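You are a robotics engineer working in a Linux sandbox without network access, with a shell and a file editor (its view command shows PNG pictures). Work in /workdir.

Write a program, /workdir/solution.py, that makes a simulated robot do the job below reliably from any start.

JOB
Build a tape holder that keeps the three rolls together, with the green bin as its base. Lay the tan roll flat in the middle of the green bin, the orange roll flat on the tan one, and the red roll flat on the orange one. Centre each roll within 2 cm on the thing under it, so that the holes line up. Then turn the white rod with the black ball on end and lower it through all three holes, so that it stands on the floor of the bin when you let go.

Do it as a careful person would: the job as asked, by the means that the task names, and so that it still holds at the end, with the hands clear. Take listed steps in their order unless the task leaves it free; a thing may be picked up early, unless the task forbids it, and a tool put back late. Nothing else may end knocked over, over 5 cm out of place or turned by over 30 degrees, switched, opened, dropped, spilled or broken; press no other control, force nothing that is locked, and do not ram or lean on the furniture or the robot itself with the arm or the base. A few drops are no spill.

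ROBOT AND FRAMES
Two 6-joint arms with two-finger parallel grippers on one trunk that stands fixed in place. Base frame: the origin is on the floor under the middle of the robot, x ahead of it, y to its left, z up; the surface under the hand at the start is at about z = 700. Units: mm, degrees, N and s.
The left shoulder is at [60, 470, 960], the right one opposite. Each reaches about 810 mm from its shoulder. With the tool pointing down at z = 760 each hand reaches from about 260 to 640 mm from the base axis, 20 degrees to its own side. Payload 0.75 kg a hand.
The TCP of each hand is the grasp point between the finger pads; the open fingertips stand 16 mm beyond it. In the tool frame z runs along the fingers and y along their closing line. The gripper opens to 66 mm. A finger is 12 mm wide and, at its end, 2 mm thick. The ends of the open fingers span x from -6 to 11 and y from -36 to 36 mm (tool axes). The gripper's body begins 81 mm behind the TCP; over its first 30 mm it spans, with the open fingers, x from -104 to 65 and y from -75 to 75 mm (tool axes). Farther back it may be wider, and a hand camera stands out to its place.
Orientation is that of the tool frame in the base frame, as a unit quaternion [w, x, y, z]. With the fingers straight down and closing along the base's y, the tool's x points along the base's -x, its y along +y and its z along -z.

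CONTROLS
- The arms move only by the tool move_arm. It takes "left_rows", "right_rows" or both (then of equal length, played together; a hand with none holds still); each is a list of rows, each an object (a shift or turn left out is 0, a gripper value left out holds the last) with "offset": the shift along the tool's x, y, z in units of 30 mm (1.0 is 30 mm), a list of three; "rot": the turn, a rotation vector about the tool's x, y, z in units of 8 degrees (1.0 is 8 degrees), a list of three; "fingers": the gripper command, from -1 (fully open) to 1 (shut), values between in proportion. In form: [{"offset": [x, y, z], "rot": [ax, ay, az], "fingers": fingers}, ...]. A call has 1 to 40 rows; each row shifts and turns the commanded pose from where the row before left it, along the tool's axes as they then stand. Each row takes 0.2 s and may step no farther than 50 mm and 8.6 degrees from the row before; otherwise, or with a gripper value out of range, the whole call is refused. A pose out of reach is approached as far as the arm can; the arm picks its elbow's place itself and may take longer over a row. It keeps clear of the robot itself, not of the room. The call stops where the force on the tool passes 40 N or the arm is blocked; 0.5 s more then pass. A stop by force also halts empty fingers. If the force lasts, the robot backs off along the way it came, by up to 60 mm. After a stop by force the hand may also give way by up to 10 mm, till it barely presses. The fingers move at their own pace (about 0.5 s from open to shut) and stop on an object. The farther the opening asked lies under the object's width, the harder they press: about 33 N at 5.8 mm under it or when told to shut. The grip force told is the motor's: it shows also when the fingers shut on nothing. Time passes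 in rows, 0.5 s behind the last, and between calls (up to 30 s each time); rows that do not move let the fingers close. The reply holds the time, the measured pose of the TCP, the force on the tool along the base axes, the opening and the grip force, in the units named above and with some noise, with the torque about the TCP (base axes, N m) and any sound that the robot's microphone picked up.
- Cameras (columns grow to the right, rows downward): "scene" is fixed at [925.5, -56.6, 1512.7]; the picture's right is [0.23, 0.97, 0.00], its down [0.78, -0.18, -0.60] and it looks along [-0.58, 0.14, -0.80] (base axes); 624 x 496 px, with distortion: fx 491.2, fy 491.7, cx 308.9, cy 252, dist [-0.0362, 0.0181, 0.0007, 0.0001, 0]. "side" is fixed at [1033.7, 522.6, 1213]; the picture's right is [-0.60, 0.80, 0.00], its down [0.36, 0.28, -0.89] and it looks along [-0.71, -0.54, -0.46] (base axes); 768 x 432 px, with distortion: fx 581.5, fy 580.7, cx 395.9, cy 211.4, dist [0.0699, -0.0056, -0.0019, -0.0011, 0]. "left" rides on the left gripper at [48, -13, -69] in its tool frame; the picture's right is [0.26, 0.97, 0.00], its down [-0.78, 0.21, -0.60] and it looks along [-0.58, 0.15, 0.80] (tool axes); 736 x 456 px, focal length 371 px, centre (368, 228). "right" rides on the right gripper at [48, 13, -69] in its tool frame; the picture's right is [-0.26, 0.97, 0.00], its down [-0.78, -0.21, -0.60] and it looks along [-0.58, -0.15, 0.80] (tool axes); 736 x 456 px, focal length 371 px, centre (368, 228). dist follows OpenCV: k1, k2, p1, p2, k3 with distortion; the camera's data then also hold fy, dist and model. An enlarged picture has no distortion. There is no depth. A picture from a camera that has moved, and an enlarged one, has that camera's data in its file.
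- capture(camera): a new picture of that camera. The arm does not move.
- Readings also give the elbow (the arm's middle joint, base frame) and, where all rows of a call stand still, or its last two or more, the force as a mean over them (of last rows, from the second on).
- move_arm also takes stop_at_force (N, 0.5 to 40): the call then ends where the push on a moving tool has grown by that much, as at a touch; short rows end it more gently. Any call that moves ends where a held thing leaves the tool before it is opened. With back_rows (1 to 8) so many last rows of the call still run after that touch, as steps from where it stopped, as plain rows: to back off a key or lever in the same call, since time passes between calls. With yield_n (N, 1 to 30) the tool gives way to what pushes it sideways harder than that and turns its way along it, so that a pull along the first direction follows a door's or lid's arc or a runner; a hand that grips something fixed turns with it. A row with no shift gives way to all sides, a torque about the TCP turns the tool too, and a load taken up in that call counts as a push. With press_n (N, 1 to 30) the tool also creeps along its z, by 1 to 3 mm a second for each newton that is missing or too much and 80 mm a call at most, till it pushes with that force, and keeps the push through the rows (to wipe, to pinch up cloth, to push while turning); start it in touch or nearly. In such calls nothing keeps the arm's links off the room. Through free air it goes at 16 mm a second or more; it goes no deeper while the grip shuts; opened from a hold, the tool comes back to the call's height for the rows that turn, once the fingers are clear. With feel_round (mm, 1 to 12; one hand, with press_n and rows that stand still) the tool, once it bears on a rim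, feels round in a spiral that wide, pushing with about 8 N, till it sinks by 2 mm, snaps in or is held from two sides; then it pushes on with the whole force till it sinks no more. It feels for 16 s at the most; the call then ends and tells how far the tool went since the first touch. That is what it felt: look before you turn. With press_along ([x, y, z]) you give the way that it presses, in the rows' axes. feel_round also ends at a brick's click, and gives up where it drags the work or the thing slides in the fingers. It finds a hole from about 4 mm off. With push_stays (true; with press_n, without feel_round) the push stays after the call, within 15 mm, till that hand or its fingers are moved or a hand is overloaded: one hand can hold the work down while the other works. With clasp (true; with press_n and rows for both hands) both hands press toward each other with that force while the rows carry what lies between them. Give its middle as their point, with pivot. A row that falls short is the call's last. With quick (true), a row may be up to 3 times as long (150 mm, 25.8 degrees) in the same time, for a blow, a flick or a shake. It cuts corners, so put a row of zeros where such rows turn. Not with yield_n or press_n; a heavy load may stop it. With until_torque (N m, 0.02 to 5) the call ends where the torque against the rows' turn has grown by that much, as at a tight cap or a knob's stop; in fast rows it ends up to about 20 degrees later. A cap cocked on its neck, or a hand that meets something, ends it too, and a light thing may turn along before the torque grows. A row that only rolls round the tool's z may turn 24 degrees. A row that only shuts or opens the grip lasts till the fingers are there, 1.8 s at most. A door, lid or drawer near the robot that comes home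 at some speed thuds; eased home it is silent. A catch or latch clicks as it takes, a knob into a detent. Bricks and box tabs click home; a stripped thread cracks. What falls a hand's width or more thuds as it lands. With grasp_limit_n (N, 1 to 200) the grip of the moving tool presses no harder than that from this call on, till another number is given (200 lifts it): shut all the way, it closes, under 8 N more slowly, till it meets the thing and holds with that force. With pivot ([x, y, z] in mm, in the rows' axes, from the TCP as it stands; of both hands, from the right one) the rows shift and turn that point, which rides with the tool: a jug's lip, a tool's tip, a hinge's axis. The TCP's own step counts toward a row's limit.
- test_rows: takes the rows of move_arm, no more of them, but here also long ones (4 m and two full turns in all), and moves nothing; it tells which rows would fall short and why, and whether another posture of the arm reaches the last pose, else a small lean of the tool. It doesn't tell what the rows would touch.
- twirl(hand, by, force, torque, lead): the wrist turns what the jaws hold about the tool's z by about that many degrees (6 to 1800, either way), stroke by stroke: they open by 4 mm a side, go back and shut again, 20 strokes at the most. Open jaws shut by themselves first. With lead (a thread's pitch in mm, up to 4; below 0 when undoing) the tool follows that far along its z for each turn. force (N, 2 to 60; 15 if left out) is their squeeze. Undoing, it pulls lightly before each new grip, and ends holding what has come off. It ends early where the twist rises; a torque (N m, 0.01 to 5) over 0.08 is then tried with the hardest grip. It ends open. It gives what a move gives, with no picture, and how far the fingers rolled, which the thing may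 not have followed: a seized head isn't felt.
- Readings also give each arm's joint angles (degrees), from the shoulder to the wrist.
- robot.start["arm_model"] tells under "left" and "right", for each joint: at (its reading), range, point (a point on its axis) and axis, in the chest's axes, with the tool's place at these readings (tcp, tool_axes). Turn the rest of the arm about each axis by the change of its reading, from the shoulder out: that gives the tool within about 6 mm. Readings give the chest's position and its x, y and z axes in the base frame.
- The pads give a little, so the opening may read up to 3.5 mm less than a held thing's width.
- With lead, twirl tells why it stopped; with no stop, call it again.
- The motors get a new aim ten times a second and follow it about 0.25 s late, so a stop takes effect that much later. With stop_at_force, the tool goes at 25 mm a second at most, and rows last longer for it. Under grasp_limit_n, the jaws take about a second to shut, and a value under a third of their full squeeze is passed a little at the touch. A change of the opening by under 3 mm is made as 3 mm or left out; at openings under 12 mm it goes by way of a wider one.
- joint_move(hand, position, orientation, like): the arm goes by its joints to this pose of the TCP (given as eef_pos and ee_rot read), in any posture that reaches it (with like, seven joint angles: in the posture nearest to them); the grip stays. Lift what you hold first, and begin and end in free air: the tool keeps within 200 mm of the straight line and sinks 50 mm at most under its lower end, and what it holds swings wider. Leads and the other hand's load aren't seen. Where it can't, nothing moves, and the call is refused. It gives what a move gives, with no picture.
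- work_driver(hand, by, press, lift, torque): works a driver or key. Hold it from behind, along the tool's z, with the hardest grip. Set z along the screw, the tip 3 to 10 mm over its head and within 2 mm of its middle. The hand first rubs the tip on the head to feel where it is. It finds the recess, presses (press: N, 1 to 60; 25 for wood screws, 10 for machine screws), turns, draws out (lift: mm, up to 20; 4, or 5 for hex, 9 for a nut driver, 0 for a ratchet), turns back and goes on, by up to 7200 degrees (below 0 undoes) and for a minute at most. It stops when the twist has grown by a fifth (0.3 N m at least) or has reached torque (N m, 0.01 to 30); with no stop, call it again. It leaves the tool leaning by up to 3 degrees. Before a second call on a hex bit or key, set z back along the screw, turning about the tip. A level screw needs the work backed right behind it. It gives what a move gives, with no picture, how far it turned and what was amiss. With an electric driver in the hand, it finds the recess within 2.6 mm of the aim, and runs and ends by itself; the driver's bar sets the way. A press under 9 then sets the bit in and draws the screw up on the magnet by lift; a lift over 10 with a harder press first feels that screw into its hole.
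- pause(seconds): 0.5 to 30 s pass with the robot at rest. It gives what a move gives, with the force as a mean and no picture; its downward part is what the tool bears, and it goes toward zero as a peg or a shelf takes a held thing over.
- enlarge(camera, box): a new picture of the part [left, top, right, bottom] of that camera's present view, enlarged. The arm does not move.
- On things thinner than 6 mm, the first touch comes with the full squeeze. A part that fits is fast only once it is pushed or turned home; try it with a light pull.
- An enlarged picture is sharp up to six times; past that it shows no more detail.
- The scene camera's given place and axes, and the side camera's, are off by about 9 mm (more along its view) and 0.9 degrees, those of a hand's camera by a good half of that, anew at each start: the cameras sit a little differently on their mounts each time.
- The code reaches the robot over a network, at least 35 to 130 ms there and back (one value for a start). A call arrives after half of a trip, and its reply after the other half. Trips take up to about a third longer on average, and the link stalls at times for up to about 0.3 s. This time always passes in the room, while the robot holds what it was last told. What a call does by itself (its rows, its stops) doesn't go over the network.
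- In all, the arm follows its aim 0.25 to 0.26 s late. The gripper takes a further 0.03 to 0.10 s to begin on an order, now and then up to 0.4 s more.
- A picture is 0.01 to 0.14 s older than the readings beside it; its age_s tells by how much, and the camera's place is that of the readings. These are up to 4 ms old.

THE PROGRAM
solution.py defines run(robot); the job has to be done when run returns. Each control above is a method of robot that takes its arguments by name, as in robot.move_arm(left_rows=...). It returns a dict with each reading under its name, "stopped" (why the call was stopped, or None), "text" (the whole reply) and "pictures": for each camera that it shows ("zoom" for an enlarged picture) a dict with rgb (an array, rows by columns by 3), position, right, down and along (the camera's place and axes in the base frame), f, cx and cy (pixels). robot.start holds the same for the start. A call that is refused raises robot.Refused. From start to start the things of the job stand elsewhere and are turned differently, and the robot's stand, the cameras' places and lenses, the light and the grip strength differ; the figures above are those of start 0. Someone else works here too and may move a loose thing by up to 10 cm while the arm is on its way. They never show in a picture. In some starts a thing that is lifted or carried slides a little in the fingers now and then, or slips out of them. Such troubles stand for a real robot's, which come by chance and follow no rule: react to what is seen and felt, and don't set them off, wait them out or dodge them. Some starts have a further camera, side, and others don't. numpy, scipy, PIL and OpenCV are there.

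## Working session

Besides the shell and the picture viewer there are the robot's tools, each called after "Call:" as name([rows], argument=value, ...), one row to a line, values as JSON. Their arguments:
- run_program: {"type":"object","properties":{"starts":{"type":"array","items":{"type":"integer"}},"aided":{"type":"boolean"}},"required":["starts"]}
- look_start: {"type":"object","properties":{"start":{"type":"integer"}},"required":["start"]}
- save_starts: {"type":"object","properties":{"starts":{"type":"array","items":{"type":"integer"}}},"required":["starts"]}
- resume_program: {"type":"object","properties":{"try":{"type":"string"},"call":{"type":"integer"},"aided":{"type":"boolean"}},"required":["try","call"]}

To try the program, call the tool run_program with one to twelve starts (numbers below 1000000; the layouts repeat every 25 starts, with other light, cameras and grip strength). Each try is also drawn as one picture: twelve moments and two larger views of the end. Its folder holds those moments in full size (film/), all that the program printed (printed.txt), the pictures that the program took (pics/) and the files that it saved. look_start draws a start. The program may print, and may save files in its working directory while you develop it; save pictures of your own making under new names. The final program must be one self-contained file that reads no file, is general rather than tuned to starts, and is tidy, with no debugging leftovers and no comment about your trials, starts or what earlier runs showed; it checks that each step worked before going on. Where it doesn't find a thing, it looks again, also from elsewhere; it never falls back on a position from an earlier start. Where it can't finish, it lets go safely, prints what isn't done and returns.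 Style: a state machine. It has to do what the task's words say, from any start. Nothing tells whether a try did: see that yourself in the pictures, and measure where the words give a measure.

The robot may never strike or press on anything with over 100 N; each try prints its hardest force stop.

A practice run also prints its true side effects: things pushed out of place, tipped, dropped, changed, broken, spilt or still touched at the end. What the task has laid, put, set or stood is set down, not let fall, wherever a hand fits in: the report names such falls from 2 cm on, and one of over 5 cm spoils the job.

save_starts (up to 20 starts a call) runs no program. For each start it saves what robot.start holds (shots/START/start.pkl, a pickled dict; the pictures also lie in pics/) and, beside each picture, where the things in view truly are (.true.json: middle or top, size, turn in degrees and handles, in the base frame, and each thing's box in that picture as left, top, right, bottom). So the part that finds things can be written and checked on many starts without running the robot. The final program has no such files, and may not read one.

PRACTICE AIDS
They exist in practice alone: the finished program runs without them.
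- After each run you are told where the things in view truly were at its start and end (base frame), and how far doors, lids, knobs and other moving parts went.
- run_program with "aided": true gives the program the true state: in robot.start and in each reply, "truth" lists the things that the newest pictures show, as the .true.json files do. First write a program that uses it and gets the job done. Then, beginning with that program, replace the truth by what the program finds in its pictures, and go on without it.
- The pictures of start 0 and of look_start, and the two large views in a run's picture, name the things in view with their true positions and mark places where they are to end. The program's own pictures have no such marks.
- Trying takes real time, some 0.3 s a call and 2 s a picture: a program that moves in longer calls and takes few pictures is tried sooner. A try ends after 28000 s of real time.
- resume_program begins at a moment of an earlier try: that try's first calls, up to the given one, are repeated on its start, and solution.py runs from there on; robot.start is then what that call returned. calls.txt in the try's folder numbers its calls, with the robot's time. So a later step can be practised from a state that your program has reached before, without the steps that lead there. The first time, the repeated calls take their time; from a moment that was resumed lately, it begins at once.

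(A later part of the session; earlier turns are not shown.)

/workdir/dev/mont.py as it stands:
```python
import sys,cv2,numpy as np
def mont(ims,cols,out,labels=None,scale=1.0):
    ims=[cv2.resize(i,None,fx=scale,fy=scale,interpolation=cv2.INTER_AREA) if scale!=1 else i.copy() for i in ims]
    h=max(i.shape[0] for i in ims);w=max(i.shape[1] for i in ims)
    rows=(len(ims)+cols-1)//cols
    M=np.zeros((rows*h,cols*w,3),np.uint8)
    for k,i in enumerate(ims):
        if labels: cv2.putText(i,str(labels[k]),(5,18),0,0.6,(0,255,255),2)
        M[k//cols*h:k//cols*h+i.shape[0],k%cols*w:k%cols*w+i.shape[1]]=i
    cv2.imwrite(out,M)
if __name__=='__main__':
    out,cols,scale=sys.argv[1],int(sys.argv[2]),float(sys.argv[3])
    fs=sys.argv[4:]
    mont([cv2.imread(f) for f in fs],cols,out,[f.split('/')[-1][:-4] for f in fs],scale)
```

```bash
cd /workdir && cat dev/exp_base.py; cat solution.py | tail -80
```

```text
import pickle
LOG=[]
def qpose(r,h):
    w,x,y,z=r[h+'_ee_rot'];return pose(r[h+'_eef_pos'],Rotation.from_quat([x,y,z,w]).as_matrix())
np.set_printoptions(precision=2,suppress=True,linewidth=200)
NAMES={'tape roll':'tan','marking tape roll':'orange','warning tape roll':'red','parts bin':'bin','downrod':'rod'}
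def true_things(T):
    out={}
    for t in T:
        n=NAMES.get(t['name'])
        if n is None: continue
        c=np.array(t['centre'],float);R=turn([0,0,t['yaw']])
        if n=='bin': o=Bin();o.pose=pose(c-30*UP,R)
        elif n=='rod': o=Rod();o.pose=pose(c,R)
        else: o=Roll(n,50 if n=='orange' else 48);o.pose=pose(c,R)
        o.t=t;out[n]=o
    return out
DOWN=np.diag([-1.,1,-1])
class XArm:
    def __init__(s,rig,h):
        s.rig=rig;s.h=h;S=rig.robot.start;s.K=Chain(S,h);s.off=np.zeros(6);s.rest=np.zeros(6)
        s.G=colour_balance(S['pictures'][h]['rgb'])
        mb=Body(inverse(qpose(S,h))@camera_pose(S['pictures'][h]))
        Fit([(View(S['pictures'][h],mb,s.G),Fingers(65.9))],{mb:[3.5]*3+[.3]*3},[12,6,3,1.5]);s.mount=mb.pose
    @property
    def q(s): return s.K.solve(qpose(s.rig.last,s.h))[0]
    @property
    def tool(s): return moved(s.K.forward(s.q+s.off),s.rest[:3],s.rest[3:])
    def learn(s,P):
        W=np.array([1,1,1,3,3,3.])
        J=s.K.jacobian(s.q+s.off)*W[:,None];d=difference(P,s.K.forward(s.q+s.off))*W
        s.off=s.off+np.linalg.solve(J.T@J+np.eye(6)*1.0,J.T@d);s.rest=difference(P,s.K.forward(s.q+s.off))
    def play(s,path,fingers=None,**kw):
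        rows=[]
        for a,b in zip(path,path[1:]):
            d=inverse(a)@b;row={'offset':(d[:3,3]/30).tolist(),'rot':(turn_vector(d[:3,:3])/8).tolist()}
            if fingers is not None: row['fingers']=fingers
            rows.append(row)
        for i in range(0,len(rows),40):
            s.rig.last=r=s.rig.robot.move_arm(**{s.h+'_rows':rows[i:i+40]},**kw)
            LOG.append(dict(tag='move',r=r))
            if r['stopped']: print('STOP',r['stopped']);return r['stopped']
    def reading_for(s,P):
        return s.K.forward(s.K.solve(moved(P,-s.rest[:3],-s.rest[3:]))[0]-s.off)
    def line(s,P,step=25,astep=6,**kw):
        a=qpose(s.rig.last,s.h);b=s.reading_for(P);d=difference(b,a)
        n=int(max(1,np.ceil(np.linalg.norm(d[:3])/step),np.ceil(np.linalg.norm(d[3:])/astep)))
        return s.play([blend(a,b,i/n) for i in range(n+1)],**kw)
    def swing(s,P,**kw):
        a=s.q;b=s.K.solve(s.reading_for(P))[0]
        n=int(max(1,np.ceil(np.linalg.norm(P[:3,3]-s.tool[:3,3])/20),np.ceil(abs(a-b).sum()/7)))
        return s.play([s.K.forward(a+(b-a)*i/n) for i in range(n+1)],**kw)
    def go(s,P,tol=1.5,n=6,**kw):
        for i in range(n):
            if s.line(P,**kw): break
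            d=difference(P,s.tool)
            if np.linalg.norm(d[:3])<tol: break
        print('  go',s.h,i+1,'calls, err',difference(s.tool,P),'F',s.rig.last[s.h+'_force'],'w',s.rig.last[s.h+'_width'])
    def grip(s,w,**kw):
        s.rig.last=r=s.rig.robot.move_arm(**{s.h+'_rows':[{'fingers':1-w/33}]},**kw)
        print('  grip',r[s.h+'_width'],r[s.h+'_grip_force'],r['stopped'])
    def look(s,things,reach=[40,25,12,6,3,2],sig=[8,8,8,4,4,4]):
        r=s.rig.robot.capture(camera=s.h);b=Body(s.tool);v=View(r['pictures'][s.h],b,s.G,s.mount)
        F=Fit([(v,o) for o in things],{b:sig},reach,things)
        print('  look',difference(b.pose,s.tool),[m.good() for m in F.matches],F.doubt[b]);s.learn(b.pose);print('   off',s.off,s.rest)
        LOG.append(dict(tag='look',r=r,last=s.rig.last,tool=b.pose,h=s.h,mount=s.mount))
    def cap(s):
        r=s.rig.robot.capture(camera=s.h);LOG.append(dict(tag='cap',r=r,last=s.rig.last,tool=s.tool,h=s.h,mount=s.mount));return r
class Rig:
    def __init__(s,robot):
        s.robot=robot;s.last=robot.start;s.T=true_things(robot.start['truth']);LOG.append(dict(tag='start',r=robot.start))
        s.L=XArm(s,'left');s.R=XArm(s,'right')
    def truth(s,r=None):
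        r=r or s.robot.pause(seconds=0.5)
        s.T.update(true_things(r['truth']));return s.T
    def zoom(s,c,X,rad):
        p=s.robot.start['pictures'][c]; d=np.array(X)-p['position']; z=d@p['along']
        u=p['cx']+p['f']*(d@p['right'])/z; v=p['cy']+p['f']*(d@p['down'])/z; r=p['f']*rad/z
        H,W=p['rgb'].shape[:2]
        box=[int(max(0,u-r)),int(max(0,v-r)),int(min(W,u+r)),int(min(H,v+r))]
        try:
            r=s.robot.enlarge(camera=c,box=box);LOG.append(dict(tag='zoom',r=r,cam=c,last=s.last,tools={a.h:a.tool for a in(s.L,s.R)}));return r
        except s.robot.Refused as e: print('refused',e)
    def save(s): pickle.dump(LOG,open('log.pkl','wb'))
def wall_grasp(roll,ang,depth=12,side=1,tilt=0):
    # ang: bearing of the grasp point from the roll's middle
    o=heading(ang);y=o*side;z=-UP;x=np.cross(y,z)
    R=np.array([x,y,z]).T@about_y(tilt)
    return pose(roll.position+46*o+(roll.half-depth)*UP,R)@pose([-3,0,0])
            s.rig.last=r=s.rig.robot.move_arm(**{s.h+'_rows':rows[i:i+40]},**kw)
            LOG.append(dict(tag='move',r=r))
            if r['stopped']: print('STOP',r['stopped']);return r['stopped']
    def reading_for(s,P):
        return s.K.forward(s.K.solve(moved(P,-s.rest[:3],-s.rest[3:]))[0]-s.off)
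    def line(s,P,step=25,astep=6,**kw):
        a=qpose(s.rig.last,s.h);b=s.reading_for(P);d=difference(b,a)
        n=int(max(1,np.ceil(np.linalg.norm(d[:3])/step),np.ceil(np.linalg.norm(d[3:])/astep)))
        return s.play([blend(a,b,i/n) for i in range(n+1)],**kw)
    def swing(s,P,**kw):
        a=s.q;b=s.K.solve(s.reading_for(P))[0]
        n=int(max(1,np.ceil(np.linalg.norm(P[:3,3]-s.tool[:3,3])/20),np.ceil(abs(a-b).sum()/7)))
        return s.play([s.K.forward(a+(b-a)*i/n) for i in range(n+1)],**kw)
    def go(s,P,tol=1.5,n=6,**kw):
        for i in range(n):
            if s.line(P,**kw): break
            d=difference(P,s.tool)
            if np.linalg.norm(d[:3])<tol: break
        print('  go',s.h,i+1,'calls, err',difference(s.tool,P),'F',s.rig.last[s.h+'_force'],'w',s.rig.last[s.h+'_width'])
    def grip(s,w,**kw):
        s.rig.last=r=s.rig.robot.move_arm(**{s.h+'_rows':[{'fingers':1-w/33}]},**kw)
        print('  grip',r[s.h+'_width'],r[s.h+'_grip_force'],r['stopped'])
    def look(s,things,reach=[40,25,12,6,3,2],sig=[8,8,8,4,4,4]):
        r=s.rig.robot.capture(camera=s.h);b=Body(s.tool);v=View(r['pictures'][s.h],b,s.G,s.mount)
        F=Fit([(v,o) for o in things],{b:sig},reach,things)
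        print('  look',difference(b.pose,s.tool),[m.good() for m in F.matches],F.doubt[b]);s.learn(b.pose);print('   off',s.off,s.rest)
        LOG.append(dict(tag='look',r=r,last=s.rig.last,tool=b.pose,h=s.h,mount=s.mount))
    def cap(s):
        r=s.rig.robot.capture(camera=s.h);LOG.append(dict(tag='cap',r=r,last=s.rig.last,tool=s.tool,h=s.h,mount=s.mount));return r
class Rig:
    def __init__(s,robot):
        s.robot=robot;s.last=robot.start;s.T=true_things(robot.start['truth']);LOG.append(dict(tag='start',r=robot.start))
        s.L=XArm(s,'left');s.R=XArm(s,'right')
    def truth(s,r=None):
        r=r or s.robot.pause(seconds=0.5)
        s.T.update(true_things(r['truth']));return s.T
    def zoom(s,c,X,rad):
        p=s.robot.start['pictures'][c]; d=np.array(X)-p['position']; z=d@p['along']
        u=p['cx']+p['f']*(d@p['right'])/z; v=p['cy']+p['f']*(d@p['down'])/z; r=p['f']*rad/z
        H,W=p['rgb'].shape[:2]
        box=[int(max(0,u-r)),int(max(0,v-r)),int(min(W,u+r)),int(min(H,v+r))]
        try:
            r=s.robot.enlarge(camera=c,box=box);LOG.append(dict(tag='zoom',r=r,cam=c,last=s.last,tools={a.h:a.tool for a in(s.L,s.R)}));return r
        except s.robot.Refused as e: print('refused',e)
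    def save(s): pickle.dump(LOG,open('log.pkl','wb'))
def wall_grasp(roll,ang,depth=12,side=1,tilt=0):
    # ang: bearing of the grasp point from the roll's middle
    o=heading(ang);y=o*side;z=-UP;x=np.cross(y,z)
    R=np.array([x,y,z]).T@about_y(tilt)
    return pose(roll.position+46*o+(roll.half-depth)*UP,R)@pose([-3,0,0])
def run(robot):
    S=robot.start;rng=np.random.default_rng(1);K={h:Chain(S,h) for h in HANDS};D=[]
    cmd={}
    def tgt(h,r,z,tilt=0,yaw=0):
        sg=1 if h=='left' else -1;b=-20*sg
        return pose(K[h].shoulder*[1,1,0]+r*heading(b)+z*UP,about_z(b+yaw)@DOWN@about_y(-tilt))
    for h in HANDS:
        P=tgt(h,430,900);x,y,z,w=Rotation.from_matrix(P[:3,:3]).as_quat()
        r=robot.joint_move(hand=h,position=P[:3,3].tolist(),orientation=[w,x,y,z]);cmd[h]=P;print(r['text'])
    def go(Q,n,hold=0,tag=''):
        rows={}
        for h in HANDS:
            a=K[h].solve(cmd[h])[0];b=Q[h];path=[K[h].forward(a+(b-a)*i/n) for i in range(n+1)]+[K[h].forward(b)]*hold
            rows[h+'_rows']=[{'offset':((inverse(p)@q)[:3,3]/30).tolist(),'rot':(turn_vector((inverse(p)@q)[:3,:3])/8).tolist()} for p,q in zip(path,path[1:])]
            cmd[h]=path[-1]
        r=robot.move_arm(**rows)
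        if r['stopped']: print(r['stopped'])
        r.pop('truth',None);D.append(dict(r=r,cmd=dict(cmd),n=n,hold=hold,tag=tag))
    Q=lambda:{h:K[h].solve(cmd[h])[0] for h in HANDS}
    for rad,z,tilt in((430,900,0),(560,860,0),(330,860,0),(660,1000,45)):
        Q0={h:K[h].solve(tgt(h,rad,z,tilt))[0] for h in HANDS};print(Q0)
        go(Q0,16,2,'base')
        go(Q(),1,2,'hold');go(Q(),1,10,'hold')
        for sg in (1,-1,-1,1):
            for i in range(6):
                go({h:q+sg*np.array([.15,.6,.5,.5,.5,.5]) for h,q in Q().items()},1,2,'ramp')
            go(Q(),1,10,'hold')
        for i in range(14):
            go({h:q+rng.normal(size=6)*[1,2,2,2,2,2] for h,q in Q0.items()},3,2,'rand')
    pickle.dump((S,D),open('sysid.pkl','wb'))
```

```bash
cd /workdir && python3 dev/mont.py dev/a.png 2 1 start0/pics/000_scene.png start0/pics/000_side.png start0/pics/000_left.png start0/pics/000_right.png; cat shots/0/pics/*scene*.true.json | head -120; ls runs/007_start0 runs/007_start0/pics; cat runs/007_start0/printed.txt | head -150
```

```text
{"time_s": 0.0, "things": [{"name": "tape roll", "centre": [399.0, 306.0, 724.0], "size": [110.0, 105.0, 48.0], "yaw": 146.0, "tilt": 0, "foot_top_z": [700.0, 748.0], "box": [391, 223, 450, 281]}, {"name": "first green parts bin", "top": [425.0, 69.0, 706.0], "size": [144.0, 104.0], "yaw": 160.0}, {"name": "marking tape roll", "centre": [349.0, -123.0, 725.0], "size": [110.0, 105.0, 50.0], "yaw": 112.0, "tilt": 0, "foot_top_z": [700.0, 750.0], "box": [175, 242, 236, 302]}, {"name": "warning tape roll", "centre": [617.0, -86.0, 724.0], "size": [110.0, 105.0, 48.0], "yaw": 74.0, "tilt": 0, "foot_top_z": [700.0, 748.0], "box": [212, 360, 281, 435]}, {"name": "downrod", "centre": [574.0, 274.0, 721.0], "size": [200.0, 42.0, 42.0],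 "yaw": -132.0, "tilt": 0, "foot_top_z": [700.0, 742.0], "box": [385, 300, 498, 367]}, {"name": "parts bin", "centre": [425.0, 69.0, 730.0], "size": [172.0, 132.0, 60.0], "yaw": 160.0, "tilt": 0, "foot_top_z": [700.0, 760.0], "box": [269, 236, 348, 330]}]}runs/007_start0:
calls.txt
film
film.png
log.pkl
pics
printed.txt
solution.py

runs/007_start0/pics:
000_left.json
000_left.png
000_right.json
000_right.png
000_scene.json
000_scene.png
000_side.json
000_side.png
009_left.json
009_left.png
013_zoom.json
013_zoom.png
017_zoom.json
017_zoom.png
018_left.json
018_left.png
022_left.json
022_left.png
026_zoom.json
026_zoom.png
027_left.json
027_left.png
028_zoom.json
028_zoom.png
032_zoom.json
032_zoom.png
035_zoom.json
035_zoom.png
037_zoom.json
037_zoom.png
038_left.json
038_left.png
042_zoom.json
042_zoom.png
044_left.json
044_left.png
048_zoom.json
048_zoom.png
049_left.json
049_left.png
050_zoom.json
050_zoom.png
053_zoom.json
053_zoom.png
057_zoom.json
057_zoom.png
059_zoom.json
059_zoom.png
061_zoom.json
061_zoom.png
062_left.json
062_left.png
066_zoom.json
066_zoom.png
069_left.json
069_left.png
073_zoom.json
073_zoom.png
074_left.json
074_left.png
075_zoom.json
075_zoom.png
079_zoom.json
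079_zoom.png
082_zoom.json
082_zoom.png
084_zoom.json
084_zoom.png
085_left.json
085_left.png
089_zoom.json
089_zoom.png
092_left.json
092_left.png
096_zoom.json
096_zoom.png
097_left.json
097_left.png
098_zoom.json
098_zoom.png
102_zoom.json
102_zoom.png
105_zoom.json
105_zoom.png
107_zoom.json
107_zoom.png
110_zoom.json
110_zoom.png
111_left.json
111_left.png
114_zoom.json
114_zoom.png
116_left.json
116_left.png
121_zoom.json
121_zoom.png
122_left.json
122_left.png
123_zoom.json
123_zoom.png
126_zoom.json
126_zoom.png
129_zoom.json
129_zoom.png
131_zoom.json
131_zoom.png
134_zoom.json
134_zoom.png
135_left.json
135_left.png
138_zoom.json
138_zoom.png
141_left.json
141_left.png
145_zoom.json
145_zoom.png
146_left.json
146_left.png
147_zoom.json
147_zoom.png
150_zoom.json
150_zoom.png
153_zoom.json
153_zoom.png
155_zoom.json
155_zoom.png
158_zoom.json
158_zoom.png
159_left.json
159_left.png
162_zoom.json
162_zoom.png
165_left.json
165_left.png
170_zoom.json
170_zoom.png
171_left.json
171_left.png
172_zoom.json
172_zoom.png
174_zoom.json
174_zoom.png
177_zoom.json
177_zoom.png
180_zoom.json
180_zoom.png
182_zoom.json
182_zoom.png
184_zoom.json
184_zoom.png
185_left.json
185_left.png
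189_zoom.json
189_zoom.png
191_left.json
191_left.png
194_zoom.json
194_zoom.png
195_left.json
195_left.png
196_zoom.json
196_zoom.png
199_zoom.json
199_zoom.png
203_zoom.json
203_zoom.png
205_zoom.json
205_zoom.png
207_zoom.json
207_zoom.png
209_zoom.json
209_zoom.png
210_left.json
210_left.png
212_zoom.json
212_zoom.png
216_zoom.json
216_zoom.png
  go left 6 calls, err [-1.4   0.87 -0.2   0.22  0.35  0.06] F [2.2, -2.0, -6.5] w 42.9
  look [-0.99 -2.54 -1.11  2.23 -2.23 -3.7 ] [103, 0, 0, 37, 0] [0.28 0.29 0.47 0.33 0.22 0.34]
   off [-1.54 -0.04  0.34  3.44 -0.87 -0.3 ] [-0.43  0.15 -0.31  0.52 -0.51  0.05]
  go left 2 calls, err [ 0.65 -0.73 -0.28 -0.35 -0.22 -0.3 ] F [-8.2, 4.1, 6.1] w 42.9
  grip 15.9 33.3 None
gripped [401.0, 304.0, 725.0] 144.0 1 [700.0, 750.0] bin [425.0, 69.0, 730.0] 160.0 0 in bin [ 102.93 -212.62   25.  ] phase -16.0 tool [405.15 259.61 728.81] W 15.9 33.3 [-5.8, 2.3, 6.1]
  go left 2 calls, err [-0.63 -0.63  0.5   0.01  0.32 -0.14] F [-1.1, 0.6, -11.0] w 15.9
lifted [399.0, 303.0, 837.0] 144.0 1 [812.0, 863.0] bin [425.0, 69.0, 730.0] 160.0 0 in bin [ 104.46 -211.    137.  ] phase -16.0 tool [402.98 259.5  840.5 ] W 15.9 33.4 [-1.1, 0.6, -11.0]
==== 0 0 rel -12.77733912248695 [-49.1   47.98  79.67   0.4   52.4   76.8 ] 104.87029317502044
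  go left 2 calls, err [ 0.73 -0.45  0.26 -0.04 -0.27 -0.81] F [-8.8, 10.4, 0.3] w 15.9
  go left 3 calls, err [-1.31  0.56 -3.25 -0.14  0.33  0.27] F [3.8, -5.4, 0.6] w 15.9
above [427.0, 70.0, 792.0] 16.0 1 [767.0, 818.0] bin [425.0, 69.0, 730.0] 160.0 0 in bin [-1.54 -1.62 92.  ] phase 0.0 tool [386.96  93.21 796.25] W 15.9 32.7 [3.8, -5.4, 0.6]
  go left 2 calls, err [-0.21  0.73 -0.7  -0.05  0.12  0.11] F [-1.1, -0.1, 0.0] w 15.9
above [426.0, 69.0, 792.0] 16.0 1 [766.0, 818.0] bin [425.0, 69.0, 730.0] 160.0 0 in bin [-0.94 -0.34 92.  ] phase 0.0 tool [386.06  92.37 795.8 ] W 15.9 32.9 [-1.1, -0.1, 0.0]
  go left 2 calls, err [ 0.83 -0.84  0.93 -0.27 -0.23 -0.01] F [1.8, -1.2, 1.3] w 15.9
above [426.0, 67.0, 792.0] 16.0 2 [766.0, 818.0] bin [425.0, 69.0, 730.0] 160.0 0 in bin [-1.62  1.54 92.  ] phase 0.0 tool [386.11  90.81 795.44] W 15.9 33.1 [1.8, -1.2, 1.3]
STOP stopped in row 3 (left hand): the force on the tool changed by as much as was asked; the commanded pose now lies on the row's line, as far along as the tool got
down 50 [424.0, 68.0, 780.0] 16.0 1 [754.0, 805.0] bin [425.0, 69.0, 730.0] 160.0 0 in bin [ 0.6   1.28 80.  ] phase 0.0 tool [384.25  90.99 783.97] W 15.9 32.7 [-2.5, 3.0, -1.5]
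  go left 2 calls, err [-1.23 -0.15  1.92  0.13  0.06 -0.13] F [3.6, -3.8, -9.2] w 15.9
out [424.0, 68.0, 831.0] 16.0 1 [806.0, 857.0] bin [425.0, 69.0, 730.0] 160.0 0 in bin [  0.6    1.28 131.  ] phase 0.0 tool [384.05  91.5  835.42] W 15.9 32.8 [3.6, -3.8, -9.2]
==== 0 2 rel -10.461817920747933 [-49.61  47.79  79.86   0.46  52.55  76.38] 105.45111842934676
  go left 1 calls, err [ 0.56  0.46  1.99 -0.2  -0.1   0.  ] F [-2.5, 2.9, -9.4] w 15.9
  go left 3 calls, err [-1.    2.4  -3.89  0.37  0.2  -0.01] F [-12.8, 14.2, 0.7] w 15.9
above [423.0, 70.0, 792.0] 16.0 1 [767.0, 818.0] bin [425.0, 69.0, 730.0] 160.0 0 in bin [ 2.22 -0.26 92.  ] phase 0.0 tool [383.36  93.02 796.53] W 15.9 32.8 [-12.8, 14.2, 0.7]
  go left 2 calls, err [ 0.28 -0.69 -0.13 -0.08  0.09  0.03] F [-12.2, 14.0, -0.1] w 15.9
above [426.0, 63.0, 793.0] 16.0 1 [768.0, 819.0] bin [425.0, 69.0, 730.0] 160.0 0 in bin [-2.99  5.3  93.  ] phase 0.0 tool [385.96  87.05 797.29] W 15.9 32.8 [-12.2, 14.0, -0.1]
  go left 2 calls, err [-2.4   1.13 -7.67  0.56  0.33 -0.16] F [9.5, -11.1, -3.6] w 15.9
above [421.0, 70.0, 783.0] 16.0 1 [758.0, 808.0] bin [425.0, 69.0, 730.0] 160.0 0 in bin [ 4.1   0.43 83.  ] phase 0.0 tool [381.59  93.   787.75] W 15.9 33.1 [9.5, -11.1, -3.6]
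down 50 [424.0, 68.0, 783.0] 16.0 2 [757.0, 809.0] bin [425.0, 69.0, 730.0] 160.0 0 in bin [ 0.6   1.28 83.  ] phase 0.0 tool [383.84  91.07 787.28] W 15.9 33.2 [5.5, -7.6, -2.5]
STOP stopped in row 4 (left hand): the force on the tool changed by as much as was asked; the commanded pose now lies on the row's line, as far along as the tool got
down 35 [424.0, 69.0, 774.0] 16.0 2 [747.0, 800.0] bin [425.0, 68.0, 730.0] 160.0 0 in bin [ 1.28 -0.6  74.  ] phase 0.0 tool [383.6   92.03 777.18] W 15.9 32.7 [-2.9, 3.7, -1.7]
  go left 2 calls, err [0.29 1.07 0.28 0.27 0.25 0.11] F [0.1, 0.6, -10.5] w 15.9
out [424.0, 70.0, 831.0] 16.0 1 [805.0, 856.0] bin [425.0, 69.0, 730.0] 160.0 0 in bin [  1.28  -0.6  131.  ] phase 0.0 tool [384.29  92.93 834.71] W 15.9 33.2 [0.1, 0.6, -10.5]
==== 0 4 rel -10.006903441678702 [-49.82  48.33  78.89   0.43  53.34  76.08] 102.56496477248265
  go left 2 calls, err [ 3.09  2.05  6.17 -0.1  -0.58 -0.07] F [-3.8, 9.2, -3.7] w 15.9
  go left 3 calls, err [-0.29 -0.45 -1.93  0.01  0.13  0.09] F [-2.0, 1.0, 0.3] w 15.9
above [424.0, 64.0, 793.0] 16.0 1 [768.0, 819.0] bin [425.0, 69.0, 730.0] 160.0 0 in bin [-0.77  5.04 93.  ] phase 0.0 tool [383.63  87.73 797.77] W 15.9 32.8 [-2.0, 1.0, 0.3]
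  go left 2 calls, err [-0.05  1.6  -1.28  0.52  0.13 -0.09] F [0.6, -1.4, 0.8] w 15.9
above [423.0, 68.0, 791.0] 16.0 1 [766.0, 816.0] bin [425.0, 69.0, 730.0] 160.0 0 in bin [ 1.54  1.62 91.  ] phase 0.0 tool [383.5   91.02 795.43] W 15.9 32.8 [0.6, -1.4, 0.8]
  go left 2 calls, err [ 0.78 -0.12  1.81 -0.22 -0.23  0.32] F [-11.2, 13.7, 0.3] w 15.9
above [425.0, 63.0, 792.0] 17.0 1 [767.0, 818.0] bin [425.0, 69.0, 730.0] 160.0 0 in bin [-2.05  5.64 92.  ] phase 1.0 tool [384.97  86.54 796.51] W 15.9 33.5 [-11.2, 13.7, 0.3]
STOP stopped in row 3 (left hand): the force on the tool changed by as much as was asked; the commanded pose now lies on the row's line, as far along as the tool got
down 50 [425.0, 62.0, 784.0] 16.0 2 [758.0, 810.0] bin [425.0, 69.0, 730.0] 160.0 0 in bin [-2.39  6.58 84.  ] phase 0.0 tool [384.8   84.91 787.68] W 15.9 33.1 [-0.8, 1.0, -0.7]
  go left 2 calls, err [-1.58  1.88 -3.81  0.76  0.48  0.04] F [-0.9, 1.4, -14.0] w 15.9
out [423.0, 65.0, 825.0] 16.0 0 [800.0, 850.0] bin [425.0, 69.0, 730.0] 160.0 0 in bin [  0.51   4.44 125.  ] phase 0.0 tool [382.6   88.54 829.9 ] W 15.9 32.6 [-0.9, 1.4, -14.0]
==== 9 0 rel -1.2329511634827384 [-50.16  48.75  77.75   0.27  55.01  66.8 ] 99.23946563461215
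  go left 2 calls, err [ 1.83  4.42 -1.76  0.8  -0.11 -0.68] F [-6.8, 15.1, -17.4] w 15.9
  go left 3 calls, err [ -8.89  -5.57 -10.77   0.32   0.77   2.94] F [3.3, -3.0, 3.2] w 15.9
above [416.0, 66.0, 785.0] 28.0 1 [760.0, 809.0] bin [425.0, 69.0, 730.0] 160.0 0 in bin [ 7.43  5.9  85.  ] phase 12.0 tool [372.53  80.36 790.12] W 15.9 32.6 [3.3, -3.0, 3.2]
  go left 2 calls, err [-0.92  2.26 -4.07  0.52  0.38 -0.08] F [-9.3, 9.2, -2.9] w 15.9
above [433.0, 74.0, 789.0] 25.0 1 [764.0, 814.0] bin [425.0, 69.0, 730.0] 160.0 0 in bin [-5.81 -7.43 89.  ] phase 9.0 tool [389.5   91.19 793.82] W 15.9 32.9 [-9.3, 9.2, -2.9]
  go left 2 calls, err [ 0.03 -0.08 -3.45  0.02 -0.03  0.04] F [11.7, -11.6, -5.3] w 15.9
above [425.0, 67.0, 788.0] 26.0 1 [763.0, 812.0] bin [425.0, 69.0, 730.0] 160.0 0 in bin [-0.68  1.88 88.  ] phase 10.0 tool [382.45  83.86 792.44] W 15.9 33.6 [11.7, -11.6, -5.3]
down 50 [427.0, 65.0, 788.0] 26.0 1 [762.0, 813.0] bin [425.0, 69.0, 730.0] 160.0 0 in bin [-3.25  3.07 88.  ] phase 10.0 tool [383.74  81.67 791.87] W 15.9 33.0 [7.4, -7.6, -2.2]
STOP stopped in row 5 (left hand): the force on the tool changed by as much as was asked; the commanded pose now lies on the row's line, as far along as the tool got
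down 35 [427.0, 63.0, 784.0] 26.0 2 [758.0, 810.0] bin [425.0, 69.0, 730.0] 160.0 0 in bin [-3.93  4.95 84.  ] phase 10.0 tool [383.98  79.79 787.88] W 15.9 32.8 [-3.7, 6.6, -1.6]
  go left 2 calls, err [ 0.14  0.74 -1.86  0.55  0.24  0.29] F [12.8, -13.7, -9.9] w 15.9
out [426.0, 68.0, 829.0] 26.0 1 [804.0, 853.0] bin [425.0, 69.0, 730.0] 160.0 0 in bin [ -1.28   0.6  129.  ] phase 10.0 tool [382.56  84.68 833.04] W 15.9 33.1 [12.8, -13.7, -9.9]
==== 18 0 rel 6.998407664133396 [-50.72  49.85  75.64   0.08  56.61  58.06] 93.22466365589025
  go left 1 calls, err [ 0.97  1.17  2.41 -0.11 -0.53 -0.58] F [1.0, -1.3, -9.5] w 15.9
  go left 3 calls, err [-0.15 -0.95 -1.75 -0.08 -0.25  0.16] F [0.8, -2.8, 2.3] w 15.9
above [425.0, 68.0, 793.0] 34.0 1 [768.0, 819.0] bin [425.0, 69.0, 730.0] 160.0 0 in bin [-0.34  0.94 93.  ] phase -18.0 tool [379.51  78.52 798.29] W 15.9 33.4 [0.8, -2.8, 2.3]
  go left 2 calls, err [-0.47  2.24 -1.27  0.44  0.26 -0.25] F [-8.8, 9.3, 1.4] w 15.9
above [424.0, 72.0, 790.0] 34.0 1 [765.0, 816.0] bin [425.0, 69.0, 730.0] 160.0 0 in bin [ 1.97 -2.48 90.  ] phase -18.0 tool [379.2   82.7  795.77] W 15.9 32.7 [-8.8, 9.3, 1.4]
  go left 2 calls, err [ 1.8  -0.69  0.43 -0.13 -0.15  0.25] F [-8.7, 11.6, 0.6] w 15.9
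above [427.0, 66.0, 790.0] 34.0 1 [765.0, 815.0] bin [425.0, 69.0, 730.0] 160.0 0 in bin [-2.91  2.14 90.  ] phase -18.0 tool [382.46  76.78 795.47] W 15.9 32.8 [-8.7, 11.6, 0.6]
down 50 [428.0, 65.0, 784.0] 34.0 0 [760.0, 809.0] bin [425.0, 69.0, 730.0] 160.0 0 in bin [-4.19  2.73 84.  ] phase -18.0 tool [382.32  75.74 789.07] W 15.9 33.3 [-1.8, 1.9, 4.7]
STOP stopped in row 5 (left hand): the force on the tool changed by as much as was asked; the commanded pose now lies on the row's line, as far along as the tool got
down 35 [429.0, 63.0, 784.0] 34.0 2 [758.0, 809.0] bin [425.0, 69.0, 730.0] 160.0 0 in bin [-5.81  4.27 84.  ] phase -18.0 tool [384.22  73.13 787.38] W 15.9 33.3 [-4.4, 6.4, -1.4]
  go left 2 calls, err [-1.21  0.53 -0.55  0.5   0.14  0.05] F [0.8, 0.7, -9.1] w 15.9
out [425.0, 67.0, 829.0] 34.0 0 [804.0, 853.0] bin [425.0, 69.0, 730.0] 160.0 0 in bin [ -0.68   1.88 129.  ] phase -18.0 tool [379.45  78.   833.49] W 15.9 32.8 [0.8, 0.7, -9.1]
==== -9 0 rel 15.42866644311843 [-51.23  50.85  73.47  -0.19  58.27  48.65] 87.1906391610222
  go left 2 calls, err [ 1.13 -2.08  5.52 -0.72 -0.55  0.26] F [-2.7, 3.9, -4.7] w 15.9
  go left 2 calls, err [-0.8  -1.1  -0.16 -0.23  0.13  0.18] F [0.1, -0.9, 2.2] w 15.9
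above [424.0, 68.0, 795.0] 43.0 0 [771.0, 820.0] bin [425.0, 69.0, 730.0] 160.0 0 in bin [ 0.6   1.28 95.  ] phase -9.0 tool [377.5   71.63 800.33] W 15.9 33.1 [0.1, -0.9, 2.2]
  go left 2 calls, err [ 0.25  1.91 -0.93  0.13 -0.28 -0.21] F [3.3, -3.6, 2.3] w 15.9
above [426.0, 71.0, 792.0] 43.0 1 [767.0, 816.0] bin [425.0, 69.0, 730.0] 160.0 0 in bin [-0.26 -2.22 92.  ] phase -9.0 tool [379.54  75.65 796.55] W 15.9 32.8 [3.3, -3.6, 2.3]
  go left 2 calls, err [-0.65  0.05 -1.28  0.49  0.15 -0.17] F [-10.2, 14.1, -0.5] w 15.9
above [424.0, 68.0, 789.0] 43.0 1 [764.0, 815.0] bin [425.0, 69.0, 730.0] 160.0 0 in bin [ 0.6   1.28 89.  ] phase -9.0 tool [377.64  71.79 794.21] W 15.9 32.6 [-10.2, 14.1, -0.5]
down 50 [425.0, 64.0, 785.0] 43.0 0 [760.0, 809.0] bin [425.0, 69.0, 730.0] 160.0 0 in bin [-1.71  4.7  85.  ] phase -9.0 tool [379.2   68.19 789.09] W 15.9 33.2 [2.8, -2.3, 3.5]
STOP stopped in row 4 (left hand): the force on the tool changed by as much as was asked; the commanded pose now lies on the row's line, as far along as the tool got
down 35 [427.0, 62.0, 784.0] 43.0 1 [759.0, 809.0] bin [425.0, 69.0, 730.0] 160.0 0 in bin [-4.27  5.89 84.  ] phase -9.0 tool [380.84  65.59 788.41] W 15.9 32.8 [0.5, -0.1, -0.6]
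  go left 2 calls, err [-0.96  1.21  0.    0.42  0.24 -0.05] F [-0.7, -1.1, -9.7] w 15.9
out [423.0, 69.0, 829.0] 43.0 1 [804.0, 855.0] bin [425.0, 69.0, 730.0] 160.0 0 in bin [  1.88   0.68 129.  ] phase -9.0 tool [377.34  72.94 834.49] W 15.9 33.0 [-0.7, -1.1, -9.7]
==== 0 -4 rel -11.936028183261612 [-49.28  48.66  77.84   1.71  56.24  76.55] 99.49079927642424
  go left 2 calls, err [-0.03  0.66  1.11 -0.17  0.03 -0.34] F [11.0, -13.1, -7.8] w 15.9
  go left 3 calls, err [-2.    2.19 -4.35  0.69  0.18  0.17] F [-11.2, 14.1, -0.7] w 15.9
above [425.0, 76.0, 792.0] 16.0 1 [766.0, 817.0] bin [425.0, 69.0, 730.0] 160.0 0 in bin [ 2.39 -6.58 92.  ] phase 0.0 tool [385.47  99.19 797.14] W 15.9 33.3 [-11.2, 14.1, -0.7]
  go left 1 calls, err [-0.8  -0.6  -0.03  0.04  0.22  0.37] F [-12.6, 13.6, 0.5] w 15.9
above [428.0, 70.0, 793.0] 16.0 1 [768.0, 818.0] bin [425.0, 69.0, 730.0] 160.0 0 in bin [-2.48 -1.97 93.  ] phase 0.0 tool [388.04  93.17 798.46] W 15.9 33.0 [-12.6, 13.6, 0.5]
  go left 2 calls, err [-0.86  0.12 -4.47  0.33  0.16 -0.22] F [7.7, -7.9, -2.0] w 15.9
above [426.0, 73.0, 787.0] 16.0 1 [761.0, 812.0] bin [425.0, 69.0, 730.0] 160.0 0 in bin [ 0.43 -4.1  87.  ] phase 0.0 tool [386.35  96.65 792.02] W 15.9 32.5 [7.7, -7.9, -2.0]
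down 50 [427.0, 72.0, 786.0] 16.0 1 [761.0, 811.0] bin [425.0, 69.0, 730.0] 160.0 0 in bin [-0.85 -3.5  86.  ] phase 0.0 tool [387.48  95.59 791.54] W 15.9 33.0 [4.8, -5.5, 0.5]
down 35 [430.0, 69.0, 777.0] 17.0 9 [741.0, 812.0] bin [425.0, 69.0, 730.0] 160.0 0 in bin [-4.7  -1.71 77.  ] phase 1.0 tool [389.87  92.87 782.  ] W 15.9 33.0 [3.2, -4.1, 8.6]
STOP stopped in row 4 (left hand): the force on the tool changed by as much as was asked; the commanded pose now lies on the row's line, as far along as the tool got
down 15 [429.0, 68.0, 772.0] 17.0 16 [728.0, 816.0] bin [425.0, 69.0, 731.0] 160.0 1 in bin [-4.1  -0.43 71.  ] phase 1.0 tool [389.36  91.8  775.43] W 15.9 32.6 [-3.4, 2.2, -2.6]
  go left 2 calls, err [-0.71  0.98 -0.3   0.39  0.4   0.1 ] F [-1.1, 0.4, -10.9] w 15.9
out [426.0, 75.0, 831.0] 17.0 17 [786.0, 875.0] bin [425.0, 70.0, 730.0] 160.0 0 in bin [  0.77  -5.04 131.  ] phase 1.0 tool [386.5   97.5  835.19] W 15.9 33.3 [-1.1, 0.4, -10.9]
==== 0 0 rel -10.66639104045322 [-49.7   49.45  76.52   1.66  57.31  77.09] 95.6937700372942
  go left 1 calls, err [ 2.57  0.79  5.17 -0.32 -0.64  0.34] F [-3.4, 3.7, -8.1] w 15.9
  go left 2 calls, err [-0.99 -0.56 -0.54  0.03  0.16 -0.04] F [1.4, -1.9, 2.6] w 15.9
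above [424.0, 69.0, 794.0] 16.0 16 [750.0, 839.0] bin [425.0, 70.0, 730.0] 160.0 0 in bin [ 0.6   1.28 94.  ] phase 0.0 tool [384.91  92.63 799.65] W 15.9 33.7 [1.4, -1.9, 2.6]
  go left 2 calls, err [-1.04 -0.06 -1.75 -0.12  0.23  0.08] F [3.2, -3.4, 2.2] w 15.9
above [425.0, 71.0, 790.0] 16.0 16 [746.0, 835.0] bin [425.0, 70.0, 730.0] 160.0 0 in bin [ 0.34 -0.94 90.  ] phase 0.0 tool [385.85  94.13 795.43] W 15.9 32.9 [3.2, -3.4, 2.2]
  go left 2 calls, err [ 1.2   1.55 -0.27  0.18 -0.13 -0.04] F [-11.5, 13.9, 1.0] w 15.9
above [428.0, 71.0, 790.0] 16.0 17 [745.0, 835.0] bin [425.0, 70.0, 730.0] 160.0 0 in bin [-2.48 -1.97 90.  ] phase 0.0 tool [388.1   94.74 794.92] W 15.9 32.6 [-11.5, 13.9, 1.0]
down 50 [428.0, 71.0, 780.0] 16.0 17 [735.0, 825.0] bin [425.0, 70.0, 730.0] 160.0 0 in bin [-2.48 -1.97 80.  ] phase 0.0 tool [388.12  94.37 785.26] W 15.9 33.2 [-7.0, 9.5, 2.0]
down 35 [428.0, 67.0, 768.0] 16.0 17 [723.0, 813.0] bin [425.0, 70.0, 730.0] 160.0 0 in bin [-3.85  1.79 68.  ] phase 0.0 tool [388.05  90.25 772.37] W 15.9 32.6 [-1.3, 1.9, 5.3]
STOP stopped in row 3 (left hand): the force on the tool changed by as much as was asked; the commanded pose now lies on the row's line, as far along as the tool got
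down 15 [427.0, 68.0, 763.0] 16.0 15 [721.0, 806.0] bin [424.0, 71.0, 730.0] 161.0 0 in bin [-3.81  1.86 63.  ] phase -1.0 tool [387.85  91.27 768.66] W 15.7 32.9 [-2.1, 3.7, -2.0]
  grip 26.7 0.0 None
open [425.0, 72.0, 730.0] 21.0 0 [706.0, 754.0] bin [424.0, 71.0, 730.0] 161.0 0 in bin [-0.62 -1.27 30.  ] phase 4.0 tool [386.34  92.24 769.24] W 26.7 0.0 [-7.5, 8.9, -1.9]
  go left 2 calls, err [ -0.16   3.56 -11.18   1.5    0.75   0.46] F [7.7, -6.5, -14.1] w 26.7
end [425.0, 72.0, 730.0] 21.0 0 [706.0, 754.0] bin [424.0, 71.0, 730.0] 161.0 0 in bin [-0.62 -1.27 30.  ] phase 4.0 tool [386.18  95.8  858.06] W 26.7 0.0 [7.7, -6.5, -14.1]
```

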